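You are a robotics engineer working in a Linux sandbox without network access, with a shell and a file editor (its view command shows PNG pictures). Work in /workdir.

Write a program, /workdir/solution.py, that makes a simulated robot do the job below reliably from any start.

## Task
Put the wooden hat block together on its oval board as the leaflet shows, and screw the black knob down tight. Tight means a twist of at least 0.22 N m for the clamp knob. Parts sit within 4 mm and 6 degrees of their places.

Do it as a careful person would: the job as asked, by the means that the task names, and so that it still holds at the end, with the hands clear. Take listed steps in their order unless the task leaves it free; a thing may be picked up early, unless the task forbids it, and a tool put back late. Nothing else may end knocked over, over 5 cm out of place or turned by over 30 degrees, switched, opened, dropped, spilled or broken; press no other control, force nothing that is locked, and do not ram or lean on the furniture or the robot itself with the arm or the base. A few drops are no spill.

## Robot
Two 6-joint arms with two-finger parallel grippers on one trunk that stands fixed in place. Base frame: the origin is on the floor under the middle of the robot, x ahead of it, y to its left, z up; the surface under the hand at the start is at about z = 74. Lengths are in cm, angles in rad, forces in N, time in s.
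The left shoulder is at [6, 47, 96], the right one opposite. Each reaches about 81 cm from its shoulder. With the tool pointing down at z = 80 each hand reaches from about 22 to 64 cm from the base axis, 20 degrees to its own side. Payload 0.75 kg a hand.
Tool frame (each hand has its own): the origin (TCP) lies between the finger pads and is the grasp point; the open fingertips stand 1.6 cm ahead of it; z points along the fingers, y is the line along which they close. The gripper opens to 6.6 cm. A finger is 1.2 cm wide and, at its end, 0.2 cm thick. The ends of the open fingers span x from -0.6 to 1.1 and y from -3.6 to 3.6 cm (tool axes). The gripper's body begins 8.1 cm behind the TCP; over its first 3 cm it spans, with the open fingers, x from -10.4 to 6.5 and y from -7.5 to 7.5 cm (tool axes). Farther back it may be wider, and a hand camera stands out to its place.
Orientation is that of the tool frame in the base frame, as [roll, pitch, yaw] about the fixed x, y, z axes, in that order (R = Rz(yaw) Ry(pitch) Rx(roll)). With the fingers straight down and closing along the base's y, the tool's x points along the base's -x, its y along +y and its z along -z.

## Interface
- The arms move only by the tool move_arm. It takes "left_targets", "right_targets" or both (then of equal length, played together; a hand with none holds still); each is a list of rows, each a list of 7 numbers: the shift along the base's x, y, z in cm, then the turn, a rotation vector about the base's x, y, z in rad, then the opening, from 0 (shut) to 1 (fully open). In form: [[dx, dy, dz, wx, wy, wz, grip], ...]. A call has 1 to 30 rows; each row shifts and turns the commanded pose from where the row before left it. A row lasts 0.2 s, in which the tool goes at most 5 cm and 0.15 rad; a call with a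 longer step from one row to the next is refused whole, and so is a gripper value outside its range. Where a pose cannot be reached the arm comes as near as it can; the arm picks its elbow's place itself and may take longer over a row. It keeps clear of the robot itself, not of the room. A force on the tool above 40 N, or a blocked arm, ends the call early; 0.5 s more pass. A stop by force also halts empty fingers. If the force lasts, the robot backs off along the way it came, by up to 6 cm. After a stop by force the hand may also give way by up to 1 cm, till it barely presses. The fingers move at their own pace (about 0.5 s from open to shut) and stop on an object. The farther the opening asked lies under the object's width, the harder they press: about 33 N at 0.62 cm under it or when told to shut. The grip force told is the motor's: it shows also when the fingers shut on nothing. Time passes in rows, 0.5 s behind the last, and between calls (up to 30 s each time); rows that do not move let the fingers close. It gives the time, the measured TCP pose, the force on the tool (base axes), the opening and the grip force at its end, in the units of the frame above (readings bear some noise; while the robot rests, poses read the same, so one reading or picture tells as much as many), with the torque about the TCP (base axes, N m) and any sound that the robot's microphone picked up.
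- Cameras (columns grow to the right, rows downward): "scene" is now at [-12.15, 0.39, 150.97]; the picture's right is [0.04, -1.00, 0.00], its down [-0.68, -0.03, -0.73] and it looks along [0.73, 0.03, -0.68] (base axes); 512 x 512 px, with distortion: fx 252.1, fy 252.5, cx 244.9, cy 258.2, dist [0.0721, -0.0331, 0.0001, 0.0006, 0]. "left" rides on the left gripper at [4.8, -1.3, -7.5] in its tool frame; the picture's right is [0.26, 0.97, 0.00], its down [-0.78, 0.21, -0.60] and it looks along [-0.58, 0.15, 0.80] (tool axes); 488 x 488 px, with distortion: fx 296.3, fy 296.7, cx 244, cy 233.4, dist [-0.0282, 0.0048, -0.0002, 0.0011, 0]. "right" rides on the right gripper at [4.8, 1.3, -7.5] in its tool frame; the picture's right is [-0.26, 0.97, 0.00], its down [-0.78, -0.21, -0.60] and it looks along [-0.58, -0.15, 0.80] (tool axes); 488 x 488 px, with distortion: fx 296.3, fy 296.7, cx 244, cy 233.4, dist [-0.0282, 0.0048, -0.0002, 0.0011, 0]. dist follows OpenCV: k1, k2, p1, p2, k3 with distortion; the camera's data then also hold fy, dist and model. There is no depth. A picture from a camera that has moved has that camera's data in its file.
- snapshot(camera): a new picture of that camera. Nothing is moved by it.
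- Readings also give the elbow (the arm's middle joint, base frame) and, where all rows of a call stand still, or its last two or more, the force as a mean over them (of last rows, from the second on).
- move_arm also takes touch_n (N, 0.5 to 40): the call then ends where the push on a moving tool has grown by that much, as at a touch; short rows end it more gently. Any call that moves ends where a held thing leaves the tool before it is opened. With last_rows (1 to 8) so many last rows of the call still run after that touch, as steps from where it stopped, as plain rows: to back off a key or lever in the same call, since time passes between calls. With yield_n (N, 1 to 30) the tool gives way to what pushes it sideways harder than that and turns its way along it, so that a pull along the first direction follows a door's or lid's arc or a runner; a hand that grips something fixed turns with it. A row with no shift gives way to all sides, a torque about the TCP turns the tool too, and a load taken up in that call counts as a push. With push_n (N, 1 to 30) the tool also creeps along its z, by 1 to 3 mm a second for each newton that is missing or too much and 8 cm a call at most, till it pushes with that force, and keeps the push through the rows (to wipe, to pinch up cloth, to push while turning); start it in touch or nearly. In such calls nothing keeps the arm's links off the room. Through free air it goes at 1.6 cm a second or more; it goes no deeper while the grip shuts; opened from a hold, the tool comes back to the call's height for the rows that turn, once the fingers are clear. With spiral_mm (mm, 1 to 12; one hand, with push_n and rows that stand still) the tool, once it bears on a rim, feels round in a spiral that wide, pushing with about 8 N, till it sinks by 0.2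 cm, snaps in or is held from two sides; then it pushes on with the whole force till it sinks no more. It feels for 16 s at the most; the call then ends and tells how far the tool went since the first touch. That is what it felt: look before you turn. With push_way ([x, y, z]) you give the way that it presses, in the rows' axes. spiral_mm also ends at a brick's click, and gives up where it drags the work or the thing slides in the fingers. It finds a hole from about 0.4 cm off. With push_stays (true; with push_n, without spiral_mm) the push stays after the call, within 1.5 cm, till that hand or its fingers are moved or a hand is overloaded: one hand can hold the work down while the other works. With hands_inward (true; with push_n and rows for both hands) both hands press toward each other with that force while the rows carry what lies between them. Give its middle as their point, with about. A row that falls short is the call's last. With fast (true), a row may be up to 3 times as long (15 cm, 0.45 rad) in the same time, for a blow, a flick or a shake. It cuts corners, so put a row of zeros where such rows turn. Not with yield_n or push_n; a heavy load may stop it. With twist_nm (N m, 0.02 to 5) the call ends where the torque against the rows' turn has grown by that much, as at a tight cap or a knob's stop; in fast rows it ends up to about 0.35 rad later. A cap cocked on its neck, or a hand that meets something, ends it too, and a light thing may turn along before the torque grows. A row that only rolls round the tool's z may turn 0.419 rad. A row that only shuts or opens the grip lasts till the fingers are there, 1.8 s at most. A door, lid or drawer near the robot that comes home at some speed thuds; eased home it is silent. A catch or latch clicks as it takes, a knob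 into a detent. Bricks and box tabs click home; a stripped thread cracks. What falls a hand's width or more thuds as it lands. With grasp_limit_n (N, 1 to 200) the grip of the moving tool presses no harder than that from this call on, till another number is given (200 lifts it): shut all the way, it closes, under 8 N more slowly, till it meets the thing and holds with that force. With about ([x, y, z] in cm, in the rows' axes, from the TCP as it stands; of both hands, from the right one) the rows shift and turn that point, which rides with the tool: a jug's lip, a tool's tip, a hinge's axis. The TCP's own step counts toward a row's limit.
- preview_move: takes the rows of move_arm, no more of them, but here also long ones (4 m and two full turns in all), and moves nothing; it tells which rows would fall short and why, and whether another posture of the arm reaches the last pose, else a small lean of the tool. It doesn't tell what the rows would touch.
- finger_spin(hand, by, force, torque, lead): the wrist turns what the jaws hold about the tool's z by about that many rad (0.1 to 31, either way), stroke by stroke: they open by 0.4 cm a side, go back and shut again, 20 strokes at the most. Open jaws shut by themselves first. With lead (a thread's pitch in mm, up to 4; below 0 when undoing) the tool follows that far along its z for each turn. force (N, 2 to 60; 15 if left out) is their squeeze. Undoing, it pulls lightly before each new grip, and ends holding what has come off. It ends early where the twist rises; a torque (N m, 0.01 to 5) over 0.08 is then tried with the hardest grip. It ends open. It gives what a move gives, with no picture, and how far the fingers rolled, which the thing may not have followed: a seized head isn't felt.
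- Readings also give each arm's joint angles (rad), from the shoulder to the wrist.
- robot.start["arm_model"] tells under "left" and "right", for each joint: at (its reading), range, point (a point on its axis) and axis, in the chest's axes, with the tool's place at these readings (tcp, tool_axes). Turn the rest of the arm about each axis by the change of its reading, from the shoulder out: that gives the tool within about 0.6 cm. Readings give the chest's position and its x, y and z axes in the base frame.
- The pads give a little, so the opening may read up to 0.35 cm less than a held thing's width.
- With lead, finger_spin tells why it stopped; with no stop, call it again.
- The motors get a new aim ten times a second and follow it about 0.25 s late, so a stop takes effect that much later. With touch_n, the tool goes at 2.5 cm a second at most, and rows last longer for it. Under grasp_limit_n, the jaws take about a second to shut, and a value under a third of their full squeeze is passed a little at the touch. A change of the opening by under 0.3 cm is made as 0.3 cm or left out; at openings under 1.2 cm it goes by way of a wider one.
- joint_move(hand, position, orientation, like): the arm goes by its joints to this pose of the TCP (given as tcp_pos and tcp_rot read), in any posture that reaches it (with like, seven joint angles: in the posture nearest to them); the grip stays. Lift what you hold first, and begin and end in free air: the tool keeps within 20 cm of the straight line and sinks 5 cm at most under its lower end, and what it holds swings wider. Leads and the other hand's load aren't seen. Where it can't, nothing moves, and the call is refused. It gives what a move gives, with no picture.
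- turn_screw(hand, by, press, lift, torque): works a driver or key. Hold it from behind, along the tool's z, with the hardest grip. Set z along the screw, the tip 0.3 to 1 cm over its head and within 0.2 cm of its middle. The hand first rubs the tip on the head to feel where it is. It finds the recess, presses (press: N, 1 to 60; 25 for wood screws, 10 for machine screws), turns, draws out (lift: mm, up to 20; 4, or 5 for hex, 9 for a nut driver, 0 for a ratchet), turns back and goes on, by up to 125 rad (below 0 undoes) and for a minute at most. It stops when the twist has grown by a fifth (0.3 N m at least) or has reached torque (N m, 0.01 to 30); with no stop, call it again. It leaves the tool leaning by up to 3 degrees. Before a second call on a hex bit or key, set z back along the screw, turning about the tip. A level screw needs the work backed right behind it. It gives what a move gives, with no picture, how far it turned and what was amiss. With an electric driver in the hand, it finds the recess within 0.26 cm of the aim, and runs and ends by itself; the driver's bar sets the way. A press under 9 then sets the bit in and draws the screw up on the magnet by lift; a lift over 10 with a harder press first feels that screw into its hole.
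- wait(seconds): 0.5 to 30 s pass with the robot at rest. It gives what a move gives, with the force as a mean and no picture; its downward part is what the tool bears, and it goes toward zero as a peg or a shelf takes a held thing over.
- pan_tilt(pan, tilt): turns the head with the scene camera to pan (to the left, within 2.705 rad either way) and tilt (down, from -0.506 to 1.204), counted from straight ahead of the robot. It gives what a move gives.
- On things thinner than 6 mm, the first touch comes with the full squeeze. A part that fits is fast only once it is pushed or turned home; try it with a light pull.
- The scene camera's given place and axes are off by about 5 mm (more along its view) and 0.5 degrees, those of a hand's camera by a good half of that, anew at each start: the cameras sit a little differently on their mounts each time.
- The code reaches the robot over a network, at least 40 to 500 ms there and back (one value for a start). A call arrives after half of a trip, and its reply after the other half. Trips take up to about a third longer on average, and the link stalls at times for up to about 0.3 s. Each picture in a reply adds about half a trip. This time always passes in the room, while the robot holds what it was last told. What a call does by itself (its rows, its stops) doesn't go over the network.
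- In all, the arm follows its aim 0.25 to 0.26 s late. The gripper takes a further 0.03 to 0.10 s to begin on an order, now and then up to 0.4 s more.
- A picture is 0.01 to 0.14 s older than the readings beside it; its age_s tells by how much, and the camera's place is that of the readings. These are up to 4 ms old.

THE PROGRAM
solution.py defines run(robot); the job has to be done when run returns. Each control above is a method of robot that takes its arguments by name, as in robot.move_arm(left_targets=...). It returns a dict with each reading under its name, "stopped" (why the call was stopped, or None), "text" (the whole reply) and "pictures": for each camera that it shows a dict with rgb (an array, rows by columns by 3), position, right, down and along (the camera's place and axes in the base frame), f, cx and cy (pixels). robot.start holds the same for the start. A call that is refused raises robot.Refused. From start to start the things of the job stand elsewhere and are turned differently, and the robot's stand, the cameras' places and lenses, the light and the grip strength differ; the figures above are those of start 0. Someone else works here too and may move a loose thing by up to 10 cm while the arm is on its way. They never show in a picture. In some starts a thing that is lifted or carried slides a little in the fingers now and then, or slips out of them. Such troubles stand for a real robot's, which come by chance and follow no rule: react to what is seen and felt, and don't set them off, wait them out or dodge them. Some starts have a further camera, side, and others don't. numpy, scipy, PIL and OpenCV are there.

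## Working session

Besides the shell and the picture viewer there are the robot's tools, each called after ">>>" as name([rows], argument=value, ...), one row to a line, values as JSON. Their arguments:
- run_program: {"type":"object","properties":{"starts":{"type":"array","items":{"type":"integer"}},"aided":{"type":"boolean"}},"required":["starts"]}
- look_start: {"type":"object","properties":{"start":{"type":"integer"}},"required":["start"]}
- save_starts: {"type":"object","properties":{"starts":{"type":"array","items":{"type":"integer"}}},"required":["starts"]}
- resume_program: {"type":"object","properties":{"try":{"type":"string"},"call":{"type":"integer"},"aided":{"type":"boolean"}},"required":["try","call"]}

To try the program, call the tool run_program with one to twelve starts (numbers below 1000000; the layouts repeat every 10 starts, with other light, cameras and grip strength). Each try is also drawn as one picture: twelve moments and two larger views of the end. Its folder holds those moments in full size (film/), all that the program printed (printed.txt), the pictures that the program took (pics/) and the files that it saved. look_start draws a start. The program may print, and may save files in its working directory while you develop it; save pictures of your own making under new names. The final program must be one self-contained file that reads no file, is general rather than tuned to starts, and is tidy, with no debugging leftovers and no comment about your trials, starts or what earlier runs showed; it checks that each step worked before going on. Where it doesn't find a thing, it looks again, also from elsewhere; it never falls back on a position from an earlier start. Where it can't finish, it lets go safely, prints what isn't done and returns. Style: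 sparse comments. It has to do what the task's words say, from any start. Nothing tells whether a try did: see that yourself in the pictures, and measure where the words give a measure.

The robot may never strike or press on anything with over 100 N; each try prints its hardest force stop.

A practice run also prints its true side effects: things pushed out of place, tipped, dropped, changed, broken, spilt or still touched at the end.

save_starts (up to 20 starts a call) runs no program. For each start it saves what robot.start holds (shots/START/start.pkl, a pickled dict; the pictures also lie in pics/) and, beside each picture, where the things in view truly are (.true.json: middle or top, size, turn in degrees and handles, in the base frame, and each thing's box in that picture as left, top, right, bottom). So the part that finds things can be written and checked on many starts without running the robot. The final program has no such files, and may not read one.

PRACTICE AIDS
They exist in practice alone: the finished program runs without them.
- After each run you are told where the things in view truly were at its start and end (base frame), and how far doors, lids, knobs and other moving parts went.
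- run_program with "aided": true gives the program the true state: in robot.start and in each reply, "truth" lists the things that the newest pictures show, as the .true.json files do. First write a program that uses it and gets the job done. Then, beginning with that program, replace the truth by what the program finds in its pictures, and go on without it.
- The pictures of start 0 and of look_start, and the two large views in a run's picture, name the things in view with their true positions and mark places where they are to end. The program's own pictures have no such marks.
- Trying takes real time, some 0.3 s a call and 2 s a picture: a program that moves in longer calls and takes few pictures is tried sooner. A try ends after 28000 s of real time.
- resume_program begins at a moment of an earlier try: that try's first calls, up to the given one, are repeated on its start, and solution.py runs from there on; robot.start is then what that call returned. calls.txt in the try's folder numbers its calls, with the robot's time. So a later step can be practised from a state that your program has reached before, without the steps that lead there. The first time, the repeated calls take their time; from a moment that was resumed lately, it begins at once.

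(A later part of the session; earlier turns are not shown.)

```bash
cd /workdir; cat dev/src/1_base.py; cat dev/logv.py; cat dev/res.py; cat dev/build.py; cat dev/ed.py
```

```text
"""Puts the wooden hat block together on its oval board and screws the clamp knob tight.

Lengths are in cm, angles in rad, and poses are 4 x 4 matrices in the base frame.
"""
import collections
import contextlib
import copy
import itertools

import cv2
import numpy as np
from scipy.spatial import ConvexHull
from scipy.spatial.transform import Rotation

TABLE = 74.0
UP = np.array([0.0, 0.0, 1.0])
HANDS = ("left", "right")


class Trouble(Exception):
    """A step did not work; the job looks again and takes it up afresh."""


# ---------------------------------------------------------------- geometry

def rot(w):
    return cv2.Rodrigues(np.asarray(w, float))[0]


def about(axis, angle):
    """Rotations about the base's x (0), y (1) or z (2), for one angle or many."""
    angle = np.asarray(angle, float)
    R = np.zeros(angle.shape + (3, 3))
    i, j = (axis + 1) % 3, (axis + 2) % 3
    R[..., axis, axis] = 1
    R[..., i, i] = R[..., j, j] = np.cos(angle)
    R[..., j, i], R[..., i, j] = np.sin(angle), -np.sin(angle)
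    return R


def frame(R=np.eye(3), p=(0, 0, 0)):
    R, p = np.asarray(R, float), np.asarray(p, float)
    T = np.zeros(np.broadcast_shapes(R.shape[:-2], p.shape[:-1]) + (4, 4))
    T[..., :3, :3], T[..., :3, 3], T[..., 3, 3] = R, p, 1
    return T


def shifted(T, d):
    return frame(T[..., :3, :3], T[..., :3, 3] + d)


def inv(T):
    return frame(T[:3, :3].T, -T[:3, :3].T @ T[:3, 3])


def apply(T, P):
    if T.ndim == 2:
        return np.asarray(P) @ T[:3, :3].T + T[:3, 3]
    return P @ T[:, :3, :3].swapaxes(1, 2) + T[:, None, :3, 3]


def nudge(T, d):
    return frame(rot(d[3:]) @ T[..., :3, :3], T[..., :3, 3] + d[:3])


def gap(A, B):
    return np.r_[A[:3, 3] - B[:3, 3], Rotation.from_matrix(A[:3, :3] @ B[:3, :3].T).as_rotvec()]


def norm(v):
    return np.linalg.norm(v, axis=-1)


def unit(v):
    return v / (norm(v)[..., None] + 1e-12)


def ramp(v, zero, one):
    return np.clip((v - zero) / (one - zero), 0, 1)


def level(xy, z):
    return np.c_[np.asarray(xy, float), np.full(len(xy), z)]


def oval(a, b, t):
    return np.c_[a * np.cos(t), b * np.sin(t)]


def circle(r, at=(0, 0), n=16):
    return oval(r, r, np.arange(n) * 2 * np.pi / n) + at


def rectangle(x, y):
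    return np.array([(x, y), (-x, y), (-x, -y), (x, -y)])


def grid(lo, hi, step):
    axes = [np.linspace(a, b, int(np.ceil((b - a) / step)) + 1) for a, b in zip(lo, hi)]
    return np.stack(np.meshgrid(*axes), -1).reshape(-1, len(lo))


def disc(at, radius, step):
    xy = grid((-radius, -radius), (radius, radius), step)
    return xy[norm(xy) <= radius] + at[:2]


# ---------------------------------------------------------------- the things of the job

PLAIN, HOLE, STEEL = range(3)


class Shape:
    """Edges to match against pictures, and convex solids that hide and obstruct."""

    def __init__(self):
        self.edges, self.solids, self.outlines = [], [], {}

    def add_edges(self, A, B, n1, n2, tag):
        crease = (np.sum(n1 * n2, 1) < 0.85) | (tag == HOLE)
        self.edges.append(np.c_[A, B, n1, n2, crease, np.full(len(A), tag)])

    def solid(self, V):
        hull = ConvexHull(V)
        planes = hull.equations[np.unique(hull.equations.round(4), axis=0, return_index=True)[1]]
        mid = (V.min(0) + V.max(0)) / 2
        self.solids.append((planes, V[hull.vertices], mid, norm(V - mid).max()))
        return hull

    def convex(self, *rings, tag=PLAIN):
        V = np.vstack(rings)
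        hull = self.solid(V)
        face, corner = np.nonzero(hull.neighbors > np.arange(len(hull.neighbors))[:, None])
        A, B = (V[hull.simplices[face, (corner + k) % 3]] for k in (1, 2))
        n1, n2 = hull.equations[face, :3], hull.equations[hull.neighbors[face, corner], :3]
        keep = np.sum(n1 * n2, 1) < 1 - 1e-7
        self.add_edges(A[keep], B[keep], n1[keep], n2[keep], tag)
        return self

    def prism(self, xy, height):
        after = np.roll(xy, -1, 0)
        side = unit(np.cross(level(after - xy, 0), UP))
        up = np.tile(UP, (len(xy), 1))
        self.add_edges(level(xy, 0), level(after, 0), side, -up, PLAIN)
        self.add_edges(level(xy, height), level(after, height), side, up, PLAIN)
        self.add_edges(level(xy, 0), level(xy, height), side, np.roll(side, 1, 0), PLAIN)
        return self

    def hole(self, at, radius, z):
        A, up = level(circle(radius, at, 24), z), np.tile(UP, (24, 1))
        self.add_edges(A, np.roll(A, -1, 0), up, up, HOLE)
        return self

    def done(self):
        E = np.vstack(self.edges)
        cuts = np.ceil(norm(E[:, 3:6] - E[:, :3]) + 1e-6).astype(int)
        step = (np.arange(cuts.sum()) - np.repeat(np.cumsum(cuts) - cuts, cuts))[:, None]
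        E = np.repeat(E, cuts, 0)
        piece = (E[:, 3:6] - E[:, :3]) / np.repeat(cuts, cuts)[:, None]
        self.A, self.B = E[:, :3] + piece * step, E[:, :3] + piece * (step + 1)
        self.n1, self.n2, self.crease, self.tag = E[:, 6:9], E[:, 9:12], E[:, 12] > 0, E[:, 13].astype(int)
        cells = np.floor(self.A / 0.9)
        self.skin = self.A[np.unique(cells, axis=0, return_index=True)[1]]
        self.height = self.A[:, 2].max()
        self.core = UP * self.A[self.tag == PLAIN, 2].max() / 2
        return self


FEET, BOARD_TOP, PIN_TOP, ROD_TOP = 0.2, 1.6, 3.2, 13.3
LONG_PIN, SHORT_PIN = (5.93, 8.721), (10.684, 4.024)
BRIMS = {"long": dict(outer=(14.07, 12.645), inner=(9.411, 7.962), spans=(0.88, 0.875), middle=-np.pi / 2,
                      origin=(0, -8.8), holes=((5.92, -0.043), (-5.92, -0.043))),
         "short": dict(outer=(14.052, 12.539), inner=(9.31, 7.861), spans=(0.677, 0.673), middle=0.0,
                       origin=(10.65, 0), holes=((0.031, 4.024), (0.031, -4.024)))}


def board_shape():
    xy = oval(15.2, 13.7, np.arange(96) * np.pi / 48)
    shape = Shape().prism(xy, BOARD_TOP)
    shape.solid(np.r_[level(xy[::2], 0), level(xy[::2], BOARD_TOP)])
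    for at in np.r_[rectangle(*LONG_PIN), rectangle(*SHORT_PIN)]:
        shape.convex(level(circle(0.375, at), BOARD_TOP), level(circle(0.375, at), PIN_TOP - 0.22),
                     level(circle(0.26, at), PIN_TOP), tag=STEEL)
    return shape.convex(level(circle(0.385), BOARD_TOP), level(circle(0.375), ROD_TOP - 0.08),
                        level(circle(0.29), ROD_TOP), tag=STEEL)


def brim_shape(outer, inner, spans, middle, origin, holes):
    out, within = (oval(*axes, middle + np.linspace(-s, s, 33)) - origin for axes, s in zip((outer, inner), spans))
    shape = Shape().prism(np.r_[out, within[::-1]], 2.2)
    for i in range(0, 32, 4):
        xy = np.r_[out[i:i + 5:2], within[i:i + 5:4]]
        shape.solid(np.r_[level(xy, 0), level(xy, 2.2)])
    for at in holes:
        shape.hole(at, 0.453, 2.2)
    return shape


def side_shape():
    rings = []
    for z, inset in [(0, 0)] + [(6.594 + 2.606 * np.sin(u), 2.345 * (1 - np.cos(u)))
                                for u in np.linspace(0, np.pi / 2, 8)]:
        a, b = np.array([9.143, 7.589]) - inset - 0.0142 * z
        t = np.arcsin(2.366 / b)
        rings.append(level(oval(a, b, np.linspace(t - np.pi, -t, 25)) + (0, 5.05), z))
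    return Shape().convex(*rings)


def end_shape():
    rings = [level([(-2.684, 2.396), (-2.684, -2.396)], z) for z in (0, 8.4)]
    for z, inset in [(0, 0)] + [(6.488 + 2.712 * np.sin(u), 2.096 * (1 - np.cos(u)))
                                for u in np.linspace(0, 0.7825, 4)]:
        a, b = np.array([9.21, 7.691]) - inset - 0.0243 * z
        t = np.arcsin(2.396 / b)
        rings.append(level(oval(a, b, np.linspace(-t, t, 7)) - (6.5, 0), z))
    return Shape().convex(*rings)


def centre_shape():
    return Shape().convex(level(rectangle(3.39, 2.0), 0), level(rectangle(3.79, 2.4), 1.4),
                          level(rectangle(3.8, 2.4), 8.4)).hole((0, 0), 0.477, 8.4)


def bar_shape():
    xy = oval(1, 1, (np.arange(40) + 0.5) * np.pi / 20)
    xy = np.sign(xy) * np.sqrt(np.abs(xy))
    rings = [level(xy * (6.63 - inset, 2.358 - inset), z) for z, inset in ((0, 0.05), (1.33, 0), (1.81, 0.13))]
    return Shape().convex(*rings, level(xy * (3.0, 1.06), 2.0)).hole((0, 0), 0.478, 2.0)


def knob_shape():
    shape = Shape().convex(level(circle(1.81, n=24), 0.76), level(circle(1.81, n=24), 1.87),
                           level(circle(1.69, n=24), 2.0)).hole((0, 0), 0.426, 2.0)
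    return shape.convex(level(circle(0.8), 0), level(circle(0.8), 0.76), tag=STEEL)


def leaflet_shape():
    return Shape().convex(level(rectangle(21, 9.65), 0), level(rectangle(21, 0.1) + (0, 4.5), 26.5))


def hat_shape():
    shape = Shape().convex(level(circle(14), 0), level(circle(14), 2))
    return shape.convex(level(circle(9.5), 2), level(circle(8.5), 9), level(circle(6), 11.5))


def finger_ring(sign, z, x0, x1, thickness):
    return [(x, sign * y, z) for x in (x0, x1) for y in ((1.6 - z) * 0.097, thickness)]


FINGER = ((1.6, -0.12, 0.88, 0.16), (-3.5, -1.94, 1.9, 2.38), (-4.6, -2.4, 3.0, 2.8), (-5.8, -2.7, 3.2, 3.0),
          (-8.1, -2.2, 2.4, 3.0))
PINCH = np.array([0.38, 0.0, 1.5])


def finger_shape(sign):
    shape = Shape().convex(*(finger_ring(sign, *ring) for ring in FINGER[:2]))
    shape.solid(np.vstack([finger_ring(sign, *ring) for ring in FINGER[1:]]))
    return shape


SHAPES = {kind: shape.done() for kind, shape in dict(
    board=board_shape(), long=brim_shape(**BRIMS["long"]), short=brim_shape(**BRIMS["short"]), side=side_shape(),
    end=end_shape(), centre=centre_shape(), bar=bar_shape(), knob=knob_shape(), leaflet=leaflet_shape(),
    hat=hat_shape(), finger=finger_shape(1), thumb=finger_shape(-1)).items()}

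# The leaflet's order, with each kind's place on the board; a pair's second place is half a turn on.
SEATS = dict(long=(0, -8.678, BOARD_TOP), short=(10.653, 0, BOARD_TOP), side=(0, -5.15, BOARD_TOP),
             end=(6.53, 0, BOARD_TOP), centre=(0, 0, BOARD_TOP), bar=(0, 0, 10.0), knob=(0, 0, 12.0))
PAIRS = ("long", "short", "side", "end")
HEAVY = ("side", "end", "centre")
PARTS = [f"{kind} {i}" for kind in SEATS for i in range(1, 3 if kind in PAIRS else 2)]
TITLES = dict(long="long brim piece", short="short brim piece", side="crown side piece", end="crown end piece",
              centre="centre block", bar="crease bar", knob="clamp knob")


def kind_of(name):
    return name.split()[0]


def title(name):
    return TITLES[kind_of(name)]


def seats_of(kind):
    count = 12 if kind == "knob" else 2
    return frame(about(2, np.arange(count) * 2 * np.pi / count)) @ frame(p=SEATS[kind])


# ---------------------------------------------------------------- the arm's kinematics

SHOULDERS = {"left": np.array([6.0, 47.0, 96.0]), "right": np.array([6.0, -47.0, 96.0])}
DECK = np.array([21.5, 0.0, 81.5])  # the front edge of the robot's deck, with the room that it keeps from it
UPPER_ARM, FOREARM, WRIST = np.array([5.955, 0.0, 30.0]), 30.0, 19.975
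CRANK = np.arctan2(UPPER_ARM[0], UPPER_ARM[2])
DOWN, OPEN = about(1, np.pi), 6.6
PARKED = {hand: frame(about(2, 0.2 * side) @ DOWN, (27, 56 * side, 108)) for hand, side in zip(HANDS, (1, -1))}


def forward(hand, q):
    """The tool's pose at these joint angles, and its motion per joint."""
    point, R, axes, points = SHOULDERS[hand], np.eye(3), [], []
    links = (UP * 0, UPPER_ARM, UP * FOREARM, UP * 0, UP * 0, UP * WRIST)
    for angle, axis, link in zip(q, (2, 1, 1, 2, 1, 2), links):
        axes.append(R[:, axis])
        points.append(point)
        R = R @ about(axis, angle)
        point = point + R @ link
    return frame(R, point), np.c_[np.cross(axes, point - np.array(points)), axes].T


def backward(hand, T):
    """Joint angles for one tool pose or many; out of reach the elbow comes out straight."""
    w = T[..., :3, 3] - T[..., :3, 2] * WRIST - SHOULDERS[hand]
    upper = norm(UPPER_ARM)
    bend = np.arccos(np.clip((np.sum(w * w, -1) - upper ** 2 - FOREARM ** 2) / (2 * upper * FOREARM), -1, 1))
    pan = np.arctan2(w[..., 1], w[..., 0])
    pitch = np.arctan2(norm(w[..., :2]), w[..., 2]) - np.arctan2(FOREARM * np.sin(bend), upper + FOREARM * np.cos(bend))
    M = (about(2, pan) @ about(1, pitch + bend)).swapaxes(-1, -2) @ T[..., :3, :3]
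    return np.stack([pan, pitch - CRANK, bend + CRANK, np.arctan2(M[..., 1, 2], M[..., 0, 2]),
                     np.arccos(np.clip(M[..., 2, 2], -1, 1)), np.arctan2(M[..., 2, 1], -M[..., 2, 0])], -1)


def strain(q, spare=1.0):
    """How awkward a posture is; infinite near a joint's end, a straight elbow or a straight wrist."""
    _, pitch, elbow, twist, wrist, roll = np.moveaxis(q, -1, 0)
    bend = elbow - CRANK
    fit = ((bend > 0.16 + 0.18 * spare) & (bend < 2.65) & (pitch < 1.2 - 0.04 * spare) & (pitch > -1.3)
           & (np.abs(twist) < 2.2 - 0.4 * spare) & (wrist > 0.2 + 0.15 * spare) & (wrist < 2.17 - 0.1 * spare)
           & (np.abs(roll) < 3.03 - 0.15 * spare))
    cost = ramp(bend, 0.7, 0.3) ** 2 + ramp(wrist, 0.7, 0.3) ** 2 + 0.3 * ramp(np.abs(roll), 2.3, 2.9)
    return np.where(fit, cost + 0.2 * twist ** 2, np.inf)
import sys; sys.path.insert(0,'/workdir/dev')
from dtools import *
def load(run):
    d=glob.glob('/workdir/runs/'+(run if '_' in str(run) else '%03d_*'%int(run)))[0]
    return pickle.load(open(d+'/log.pkl','rb'))
def belief_of(v):
    b=Belief(); b.__dict__.update(copy.deepcopy(v[3])); b.P=b.P.astype(float); return b
def unpack(p): return p if np.ndim(p['rgb'])==3 else {**p,'rgb':cv2.imdecode(p['rgb'],1)}
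def shot_of(L,v,base=0):
    cam=v[2].split()[0]
    for i in range(min(v[0]-base,len(L['log'])-1),-1,-1):
        r=L['log'][i][2]
        if isinstance(r,dict) and cam in (r.get('pictures') or {}): return Shot(unpack(r['pictures'][cam]),cam,dict(v[4]))
def tile(ims,cols,path):
    h=max(i.shape[0] for i in ims); w=max(i.shape[1] for i in ims)
    out=np.zeros((h*((len(ims)+cols-1)//cols),w*cols,3),np.uint8)
    for k,i in enumerate(ims): out[k//cols*h:k//cols*h+i.shape[0],k%cols*w:k%cols*w+i.shape[1]]=i
    cv2.imwrite(path,out[...,::-1])
if __name__=='__main__':
    L=load(sys.argv[1]); want=[int(a) for a in sys.argv[2].split(',')]; scale=float(sys.argv[3]) if len(sys.argv)>3 else 1.3
    base=L.get('base',0); ims=[]
    for n in want:
        vs=[v for v in L['views'] if v[0]<=n]; v=vs[-1]
        im=overlay(belief_of(v),shot_of(L,v,base),scale=scale); cv2.putText(im,'%d %s'%(v[0],v[1]),(5,20),0,.6,(255,255,0),2); ims.append(im)
    tile(ims,min(len(ims),3 if len(ims)>4 else 2),'/tmp/v.png')
def job_at(run,n):
    d='/workdir/runs/'+run; cps=sorted(int(f.split('cp_')[1][:-4]) for f in glob.glob(d+'/cp_*.pkl')); c=max(x for x in cps if x<=n)
    job=Job.__new__(Job); job.__dict__.update(pickle.load(open(f'{d}/cp_{c}.pkl','rb')))
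    b=Belief(); b.__dict__.update(job.belief); job.belief=b
    for h,dd in list(job.arms.items()):
        a=Arm.__new__(Arm); a.__dict__.update(dd); a.job=job; job.arms[h]=a
    return job
import sys,glob,base64,subprocess,zlib
run,n,code=sys.argv[1],int(sys.argv[2]),sys.argv[3]
d=glob.glob('/workdir/runs/'+(run if '_' in run else '%03d_*'%int(run)))[0]
blob=base64.b64encode(zlib.compress(open(f'{d}/cp_{n}.pkl','rb').read())).decode()
body=''.join('    '+l+'\n' for l in code.split('\n'))
open('/tmp/xr.py','w').write(f"import base64 as _b64, zlib as _zl\n_BLOB={blob!r}\ndef _main(robot):\n    job=_restore(robot,_zl.decompress(_b64.b64decode(_BLOB)),{n})\n{body}")
subprocess.run(['python','/workdir/dev/build.py','dbg','/tmp/xr.py']); print(d.split('/')[-1],n)
import sys,glob
src=''.join(open(f).read() for f in sorted(glob.glob('/workdir/dev/src/[0-9]_*.py')))
open('/workdir/dev/core.py','w').write(src)
mode=sys.argv[1] if len(sys.argv)>1 else None
if mode=='final': open('/workdir/solution.py','w').write(src)
elif mode: open('/workdir/solution.py','w').write(src+'\n\n'+open('/workdir/dev/src/dbg.py').read()+''.join('\n\n'+open(f).read() for f in sys.argv[2:]))
B,V,M,J,D=('/workdir/dev/src/'+f for f in ('1_base.py','2_vision.py','3_motion.py','4_job.py','dbg.py'))
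def sub(path, old, new, n=1):
    s=open(path).read(); assert s.count(old)==n,(path,old,s.count(old)); open(path,'w').write(s.replace(old,new))
def between(path,a,b,new):
    s=open(path).read(); i=s.index(a); j=s.index(b,i); open(path,'w').write(s[:i]+new+s[j:])
```

```bash
cd /workdir; cat dev/src/2_vision.py
```

```text
# ---------------------------------------------------------------- what is believed about the room

RESTING = np.array([1, 1, 0.004, 0.0005, 0.0005, 0.15])
SLACK = np.array([0.06] * 3 + [0.003] * 3)


class Belief:
    """Kalman filter over the arms' offsets, the cameras' mounts and every thing's pose on its carrier."""

    def __init__(self):
        self.slot, self.local, self.carrier, self.joints, self.offsets = {}, {}, {}, {}, {}
        self.P = np.zeros((0, 0))

    def reset(self, name, sigma):
        if name not in self.slot:
            self.slot[name] = len(self.P) + np.arange(len(sigma))
            self.P = np.pad(self.P, (0, len(sigma)))
        i = self.slot[name]
        self.P[i] = self.P[:, i] = 0
        self.P[i, i] = np.square(sigma)

    def add_arm(self, hand, q):
        """Offsets of the six joints and of the shoulder, and a slack that changes with each move."""
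        self.joints[hand], self.offsets[hand] = q, np.zeros(15)
        self.reset(hand, np.r_[0.02, 0.015, 0.015, 0.05, 0.045, 0.05, 1.2, 1.2, 1.2, SLACK])
        self.measure(self.track(hand)[1][:3], np.zeros(3), [0.5] * 3)

    def moved(self, hand, q, loaded):
        keep = np.exp(-norm(q - self.joints[hand]) / 0.4)
        self.joints[hand] = q
        i = self.slot[hand][9:]
        self.offsets[hand][9:] *= keep
        self.P[i] *= keep
        self.P[:, i] *= keep
        self.P[i, i] += (1 - keep ** 2) * (SLACK * (2 if loaded else 1)) ** 2

    def put(self, name, pose, sigma, carrier=None):
        self.local[name], self.carrier[name] = inv(self.pose(carrier)) @ pose, carrier
        self.reset(name, sigma)

    def loosen(self, name, sigma):
        self.P[self.slot[name], self.slot[name]] += np.square(sigma)

    def spread(self, name):
        return np.sqrt(self.P[self.slot[name], self.slot[name]])

    def forget(self, name):
        self.local.pop(name, None)
        self.carrier.pop(name, None)

    def track(self, name):
        """A pose in the base frame, and its motion per element of the state."""
        J = np.zeros((6, len(self.P)))
        if name is None:
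            return np.eye(4), J
        i = self.slot[name]
        if name in HANDS:
            offsets = self.offsets[name]
            T, by_joint = forward(name, self.joints[name] + offsets[:6])
            J[:, i] = np.c_[by_joint, np.eye(6)[:, :3], np.eye(6)]
            return shifted(nudge(T, offsets[9:]), offsets[6:9]), J
        base, J = self.track(self.carrier[name])
        T = base @ self.local[name]
        J[:3] += np.cross(J[3:].T, T[:3, 3] - base[:3, 3]).T
        J[:3, i[:3]] = J[3:, i[3:]] = base[:3, :3]
        return T, J

    def pose(self, name):
        return self.track(name)[0]

    def posed(self, hand, q):
        """The belief as it would be with an arm at other joint readings."""
        belief = copy.copy(self)
        belief.joints = {**self.joints, hand: q}
        return belief

    def solve(self, hand, T):
        """The joint readings at which the tool truly has this pose."""
        offsets = self.offsets[hand]
        return backward(hand, nudge(shifted(T, -offsets[6:9]), -offsets[9:])) - offsets[:6]

    def shift(self, x):
        for hand, offsets in self.offsets.items():
            offsets += x[self.slot[hand]]
        for name, T in self.local.items():
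            self.local[name] = nudge(T, x[self.slot[name]])

    def measure(self, J, miss, sigma):
        gain = np.linalg.solve(J @ self.P @ J.T + np.diag(np.square(sigma)), J @ self.P).T
        self.shift(gain @ miss)
        self.P = self.P - gain @ J @ self.P

    def sighted(self, name, camera, seen):
        """Takes a thing's rough pose in a camera's frame into account."""
        for sigma in (0.3, 0.1):
            (T, J), (C, by_camera) = self.track(name), self.track(camera)
            J = J - by_camera
            J[:3] -= np.cross(by_camera[3:].T, T[:3, 3] - C[:3, 3]).T
            self.measure(J, gap(C @ seen, T), sigma * np.array([1, 1, 1, 0.07, 0.07, 0.07]))


# ---------------------------------------------------------------- pictures

class Shot:
    """A picture with its lens, balanced in colour by the green of the table."""

    def __init__(self, picture, camera, gains):
        self.camera = camera + " camera"
        self.f = np.array([picture["f"], picture.get("fy", picture["f"])])
        self.middle = np.array([picture["cx"], picture["cy"]])
        self.dist = np.asarray(picture.get("dist", np.zeros(5)), float)
        u, _, vt = np.linalg.svd(np.c_[picture["right"], picture["down"], picture["along"]])
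        self.given = frame(u @ vt, picture["position"])
        image = cv2.GaussianBlur(np.asarray(picture["rgb"], np.float32), (0, 0), 0.6)
        self.size = np.array(image.shape[1::-1])
        r, g, b = np.log(image + 8).transpose(2, 0, 1)
        table = (g - r > 0.18) & (g - b > 0.06) & (g - b < 0.35) & (g > 4.2)
        if camera not in gains and table.sum() > 8000:
            gains[camera] = np.array([89, 125, 104]) / np.median(image[table], axis=0)
        self.image = image * np.float32(gains.get(camera, 1))

    def pixels(self, P):
        z = np.maximum(P[..., 2], 0.05)
        x, y = np.clip(P[..., 0] / z, -1.6, 1.6), np.clip(P[..., 1] / z, -1.6, 1.6)
        k1, k2, p1, p2, k3 = self.dist
        r = np.minimum(x * x + y * y, 2.4)
        g = 1 + r * (k1 + r * (k2 + r * k3))
        u = x * g + 2 * p1 * x * y + p2 * (r + 2 * x * x)
        v = y * g + 2 * p2 * x * y + p1 * (r + 2 * y * y)
        return np.stack([u, v], -1) * self.f + self.middle

    def inside(self, uv, margin):
        return np.all((uv > margin) & (uv < self.size - 1 - margin), axis=-1)

    def silhouette(self, shape, T):
        mask = np.zeros(self.image.shape[:2], np.uint8)
        for _, V, _, _ in shape.solids:
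            V = apply(T, V)
            if V[:, 2].max() > 1:
                cv2.fillConvexPoly(mask, cv2.convexHull(self.pixels(V).round().astype(np.int32)), 1)
        return mask


def sample(image, uv, outside=None):
    flat = np.float32(uv).reshape(-1, uv.shape[-2], 2)
    border = dict(borderMode=cv2.BORDER_REPLICATE) if outside is None else dict(borderValue=(outside,) * 4)
    return cv2.remap(image, flat, None, cv2.INTER_LINEAR, **border).reshape(uv.shape[:-1] + image.shape[2:])


def likeness(colours, kind):
    """How well colours suit a kind of thing, from 0 to 1."""
    r, g, b = np.moveaxis(np.log(colours + 8), -1, 0)
    green = g - (r + b) / 2
    if kind == "table":
        return ramp(g - r, 0.05, 0.15) * ramp(g - b, 0.0, 0.06)
    if kind == "hat":
        return ramp(b - r, 0.2, 0.4)
    if kind == "leaflet":
        return ramp(r, 4.7, 5.0) * ramp(green, 0.14, 0.08) * ramp(r - b, 0.35, 0.2)
    if kind == "knob":
        return np.maximum(ramp(green, 0.2, 0.13) * ramp(g, 4.95, 4.65), ramp(g, 4.35, 4.1)) * ramp(np.abs(r - b), 0.28, 0.18)
    if kind == "bar":
        return ramp(r - g, -0.14, -0.04) * ramp(r - b, -0.04, 0.05) * ramp(g, 4.95, 4.6)
    return ramp(r - b, 0.1, 0.22) * ramp(r - g, -0.15, -0.07)


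def hidden(eye, P, shape, grow):
    """Which points a shape hides from an eye, all given in the shape's frame."""
    rays = P - eye
    out = np.zeros(len(P), bool)
    for planes, _, mid, radius in shape.solids:
        t = np.clip(rays @ (mid - eye) / np.sum(rays * rays, 1), 0, 1)
        near = np.nonzero(~out & (norm(eye + rays * t[:, None] - mid) < radius + grow + 0.1))[0]
        if len(near):
            rate = rays[near] @ planes[:, :3].T
            t = (grow - planes[:, :3] @ eye - planes[:, 3]) / np.where(np.abs(rate) < 1e-9, 1e-9, rate)
            out[near] = np.where(rate <= -1e-9, t, 0).max(1).clip(0) < np.where(rate > -1e-9, t, 1).min(1).clip(max=1)
    return out


def outline(shape, eye, spacing):
    """Points along a shape's visible edges: place, direction, way outward, whether on the rim, and tag."""
    view = eye - shape.A
    front1, front2 = np.sum(view * shape.n1, 1) > 0, np.sum(view * shape.n2, 1) > 0
    k = np.nonzero((front1 != front2) | (shape.crease & front1))[0]
    A, B = shape.A[k], shape.B[k]
    length = norm(np.cross(unit(A - eye), unit(B - eye))) * np.where(shape.tag[k] == PLAIN, 1, 1.5)
    total = np.r_[0, np.cumsum(length)]
    at = np.arange(spacing / 2, total[-1], spacing)
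    i = np.searchsorted(total, at) - 1
    P, tangent, k = A[i] + (B - A)[i] * ((at - total[i]) / length[i])[:, None], unit(B - A)[i], k[i]
    out = unit(np.cross(tangent, P - eye))
    out *= np.where(np.sum(out * (shape.n1[k] + shape.n2[k]), 1) < 0, -1, 1)[:, None]
    seen = ~hidden(eye, P, shape, -0.04)
    return P[seen], tangent[seen], out[seen], (front1 != front2)[k][seen], shape.tag[k][seen]


def contour(shot, shape, T, others):
    """The edges that a picture should show of a shape at the pose T in the camera's frame."""
    eye = inv(T)[:3, 3]
    P, tangent, out, rim, tag = outline(shape, eye, min(4.0 / shot.f[0], 0.6 / norm(eye)))
    P, tangent, out = apply(T, P), tangent @ T[:3, :3].T, out @ T[:3, :3].T
    uv = shot.pixels(P)
    keep = shot.inside(uv, 4) & (P[:, 2] > 1.5)
    for other, pose, grow in others:
        back = inv(pose)
        keep[keep] = ~hidden(back[:3, 3], apply(back, P[keep]), other, grow)
    P, uv, tangent, out = P[keep], uv[keep], tangent[keep], out[keep]
    motion = np.stack([shot.pixels(P + 1e-3 * e) - uv for e in np.eye(3)], -1) * 1e3
    normal = unit(np.einsum("nij,nj->ni", motion, tangent))[:, ::-1] * (1, -1)
    normal *= np.where(np.einsum("ni,nij,nj->n", normal, motion, out) < 0, -1, 1)[:, None]
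    return dict(P=P, uv=uv, normal=normal, slope=np.einsum("ni,nij->nj", normal, motion), rim=rim[keep], tag=tag[keep])


def weights(c):
    return np.where(c["tag"] == STEEL, 0.3, np.where(c["rim"] | (c["tag"] == HOLE), 1, 0.4))


def edges_near(shot, c, kind, reach):
    """Per contour point the offsets of the likeliest picture edges along its normal, and their merit."""
    d = np.arange(-reach - 4, reach + 5, dtype=np.float32)
    line = c["uv"][:, None] + d[None, :, None] * c["normal"][:, None]
    along = c["normal"][:, ::-1] * (1, -1) * np.where(c["tag"] == PLAIN, 1.2, 0.6)[:, None]
    profile = sum(sample(shot.image, line + s * along[:, None]) for s in range(-2, 3)) / 5
    step = profile[:, 2:] - profile[:, :-2]
    base = cv2.blur(profile, (7, 1))[:, 1:-1] + 6
    light = np.sum(step * unit(base), 2)
    power = np.sqrt(light ** 2 + 9 * np.maximum(np.sum(step * step, 2) - light ** 2, 0))
    mid, before, after = power[:, 3:-3], power[:, 2:-4], power[:, 4:-2]
    sharp = np.maximum(mid - 0.7 * np.minimum(power[:, :-6], power[:, 6:]), 0) / (norm(base[:, 3:-3]) + 60)
    merit = ((mid > before) & (mid >= after)) * sharp ** 2 / (sharp ** 2 + 0.06 ** 2)
    if kind in ("finger", "thumb"):
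        merit *= likeness(profile[:, 2:-6], "knob") * (1 - 0.9 * likeness(profile[:, 6:-2], "knob"))
    elif kind not in ("knob", "leaflet"):
        inner = np.log(profile[:, 2:-6] + 8)
        merit *= np.where(c["tag"][:, None] == PLAIN, 0.05 + 0.95 * ramp(inner[..., 0] - inner[..., 1], -0.2, -0.08), 1)
    offsets = d[4:-4] + np.clip(0.5 * (before - after) / np.minimum(before - 2 * mid + after, -1e-6), -0.5, 0.5)
    best = np.argsort(-merit, axis=1)[:, :5]
    return np.take_along_axis(offsets, best, 1), np.take_along_axis(merit, best, 1)


def match(offsets, merit, at, sigma):
    """Soft choice among the edges near the expected offset: aim and trust per point."""
    w = merit * np.exp(-0.5 * ((offsets - at[:, None]) / sigma[:, None]) ** 2)
    return (w * w * offsets).sum(1) / ((w * w).sum(1) + 1e-12), w.sum(1) / (w.sum(1) + 0.25)


def bodies(belief):
    return [name for name in belief.local if kind_of(name) in SHAPES]


def occluders(poses, name, fitted):
    return [(SHAPES[kind_of(other)], pose, -0.03 if other == "board" else 0.12 if other in fitted else 0.25)
            for other, pose in poses.items() if other != name]


def prospect(belief, shot, names):
    """How well a picture through this lens would pin these things down sideways, from 0 to 1."""
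    C = belief.pose(shot.camera)
    poses = {name: inv(C) @ belief.pose(name) for name in bodies(belief)}
    contours = [contour(shot, SHAPES[kind_of(name)], poses[name], occluders(poses, name, names)) for name in names]
    S = unit(np.vstack([c["slope"] for c in contours]) @ C[:2, :3].T)
    return min(np.linalg.eigvalsh(S.T @ S)[0] / 15, 1) * min(max(weights(c).sum() for c in contours) / 45, 1)


def in_view(belief, shot, name):
    """The share of a thing that lies in a picture with nothing before it."""
    C, P = belief.pose(shot.camera), apply(belief.pose(name), SHAPES[kind_of(name)].skin)
    free = shot.inside(shot.pixels(apply(inv(C), P)), 4)
    for other in set(bodies(belief)) - {name, "board"}:
        back = inv(belief.pose(other))
        free &= ~hidden(apply(back, C[:3, 3]), apply(back, P), SHAPES[kind_of(other)], 0)
    return free.mean()


def fit(belief, shot, names, widest=10.0):
    """Fits the things' edges to a picture. Gives the new belief and, per thing, (share of edges found, count)."""
    belief = copy.deepcopy(belief)
    n = len(belief.P)
    P = np.pad(belief.P, (0, 6 * len(names)))
    P[n:, n:] = np.diag(np.tile([0.012] * 3 + [0.001] * 3, len(names)) ** 2)
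    prior, total = np.linalg.inv(P), np.zeros(len(P))
    for scales in ((1, 0.7, 0.5, 0.35), (0.3, 0.2, 0.12), (0.06, 0, 0)):
        C, by_camera = belief.track(shot.camera)
        poses = {name: inv(C) @ belief.pose(name) for name in bodies(belief)}
        rows, found, owners, contours = [], [], [], {}
        for i, name in enumerate(names):
            own = slice(n + 6 * i, n + 6 * i + 6)
            T, by_body = belief.track(name)
            c = contour(shot, SHAPES[kind_of(name)], inv(C) @ nudge(T, total[own]), occluders(poses, name, names))
            if kind_of(name) in ("finger", "thumb"):
                c = {key: v[c["rim"] & (apply(inv(poses[name]), c["P"])[:, 2] > -3.3)] for key, v in c.items()}
            if len(c["uv"]) < 6:
                continue
            S, W = c["slope"] @ C[:3, :3].T, apply(C, c["P"])
            J = np.zeros((len(S), len(P)))
            J[:, own] = np.c_[S, np.cross(W - T[:3, 3], S)]
            J[:, :n] = J[:, own] @ by_body - np.c_[S, np.cross(W - C[:3, 3], S)] @ by_camera
            spread = np.minimum(np.sqrt(np.sum(J @ P * J, 1)), widest)
            found.append(np.c_[(*edges_near(shot, c, kind_of(name), int(5 + 2.5 * scales[0] * spread.max())), spread)])
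            rows.append(J)
            owners += [name] * len(J)
            contours[name] = c
        if not rows:
            return belief, {}
        J, found, x = np.vstack(rows), np.vstack(found), np.zeros(len(P))
        for scale in scales:
            sigma = np.hypot(1.0, scale * found[:, 10])
            aim, trust = match(found[:, :5], found[:, 5:10], J @ x, sigma)
            weighted = J.T * (0.4 * trust / sigma ** 2)
            information = weighted @ J + prior
            x = np.linalg.solve(information, weighted @ aim - prior @ total)
        belief.shift(x)
        total += x
    belief.P = np.linalg.inv(information)[:n, :n]
    belief.P = (belief.P + belief.P.T) / 2
    trust = match(found[:, :5], found[:, 5:10], J @ x, np.full(len(J), 0.8))[1]
    shares = {}
    for name, c in contours.items():
        found = ramp(trust[np.array(owners) == name], 0.2, 0.6)
        shares[name] = (np.average(found, weights=weights(c)), weights(c).sum())
    return belief, shares


def probes(shape, eye):
    """Points just inside, just outside and well inside a shape's rim, for an eye near this one."""
    key = (*np.round(unit(eye - shape.core) / 0.14), np.round(np.log(norm(eye - shape.core)) / 0.3))
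    if key not in shape.outlines:
        P, _, out, rim, tag = outline(shape, eye, 0.25 / norm(eye))
        k = np.nonzero(rim & (tag == PLAIN))[0]
        k = k[np.linspace(0, len(k) - 1, 48).astype(int)]
        shape.outlines[key] = np.stack([P[k] + d * out[k] for d in (-0.55, 0.55, -1.3)])
    return shape.outlines[key]


def colour_map(belief, shot, kind, skip, distance):
    """Likeness to a kind with the log colours; negative where other known things stand in the way."""
    image = cv2.GaussianBlur(shot.image, (0, 0), max(0.4, 0.12 * shot.f[0] / distance))
    like = cv2.GaussianBlur(likeness(image, kind), (0, 0), max(0.4, 0.25 * shot.f[0] / distance))
    back = inv(belief.pose(shot.camera))
    for name in bodies(belief):
        if name not in (skip, "board", "leaflet", "hat") and belief.carrier[name] != skip:
            like[shot.silhouette(SHAPES[kind_of(name)], back @ belief.pose(name)) > 0] = -1
    return np.dstack([like, np.log(image + 8)]).astype(np.float32)


def resemblance(colours, uv):
    """How well probes (..., 3, 48, 2) find a thing's colour inside its rim and another outside."""
    inner, outer, deep = np.moveaxis(sample(colours, uv, -1), -3, 0)
    contrast = np.maximum(1 - outer[..., 0], 0.7 * ramp(norm(inner[..., 1:] - outer[..., 1:]), 0.1, 0.5))
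    score = inner[..., 0] * (0.25 + 0.75 * np.where(outer[..., 0] < 0, 0.7, contrast)) * (0.5 + 0.5 * deep[..., 0].clip(0))
    return np.where(inner[..., 0] < 0, 0.4, score).mean(-1)


TURNS = dict(board=(np.pi, 16), long=(2 * np.pi, 48), short=(2 * np.pi, 40), side=(2 * np.pi, 40), end=(2 * np.pi, 20),
             centre=(np.pi, 12), bar=(np.pi, 18), knob=(np.pi, 1), leaflet=(2 * np.pi, 90), hat=(np.pi, 1))


def search(belief, shot, name, spots, rests, count):
    """The likeliest poses of a thing over these spots, as (score, pose), best first."""
    kind = kind_of(name)
    shape, C = SHAPES[kind], belief.pose(shot.camera)
    back, distance = inv(C), norm(np.r_[spots.mean(0), TABLE] - C[:3, 3])
    colours = colour_map(belief, shot, kind, name, distance)
    scores, poses = [], []
    for rest in rests:
        span, steps = TURNS[kind] if rest[2, 2] > 0.9 else (2 * np.pi, 24)
        turned = frame(about(2, np.arange(steps) * span / steps)) @ rest
        like = sample(colours, shot.pixels(apply(back, level(spots, apply(rest, shape.core)[2])))[:, None], -1)[:, 0, 0]
        likely = spots[(like > 0.4) | (kind == "leaflet") | ((like < 0) & (distance < 50))]
        tiles = np.unique(np.floor(likely / min(12, 0.2 * distance)), axis=0, return_inverse=True)[1]
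        for tile in np.unique(tiles):
            here = likely[tiles.ravel() == tile]
            centred = shifted(turned, np.r_[here.mean(0), 0])
            P = np.array([apply(back @ T, probes(shape, apply(inv(T), C[:3, 3]))) for T in centred])
            uv = shot.pixels(P)
            motion = np.float32([shot.pixels(P + back[:3, k]) - shot.pixels(P - back[:3, k]) for k in (0, 1)]) / 2
            for part in np.array_split(here, len(here) // 100 + 1):
                score = resemblance(colours, np.float32(uv) + np.tensordot(np.float32(part - here.mean(0)), motion, 1))
                for i, k in zip(*np.nonzero(score > max(0.4, score.max() - 0.2))):
                    scores.append(score[i, k])
                    poses.append(shifted(turned[k], np.r_[part[i], 0]))
    scores, poses, best = np.array(scores), np.array(poses), []
    while len(scores) and len(best) < count:
        best.append((scores.max(), poses[scores.argmax()]))
        apart = (norm(poses[:, :3, 3] - best[-1][1][:3, 3]) > 2.2) | (norm(poses[:, :3, 0] - best[-1][1][:3, 0]) > 0.6)
        scores, poses = scores[apart], poses[apart]
    return best


def looks_right(belief, shot, name):
    """The colour score of a thing at its believed pose."""
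    shape, T = SHAPES[kind_of(name)], inv(belief.pose(shot.camera)) @ belief.pose(name)
    uv = shot.pixels(apply(T, probes(shape, inv(T)[:3, 3])))
    return resemblance(colour_map(belief, shot, kind_of(name), name, norm(T[:3, 3])), uv)
```

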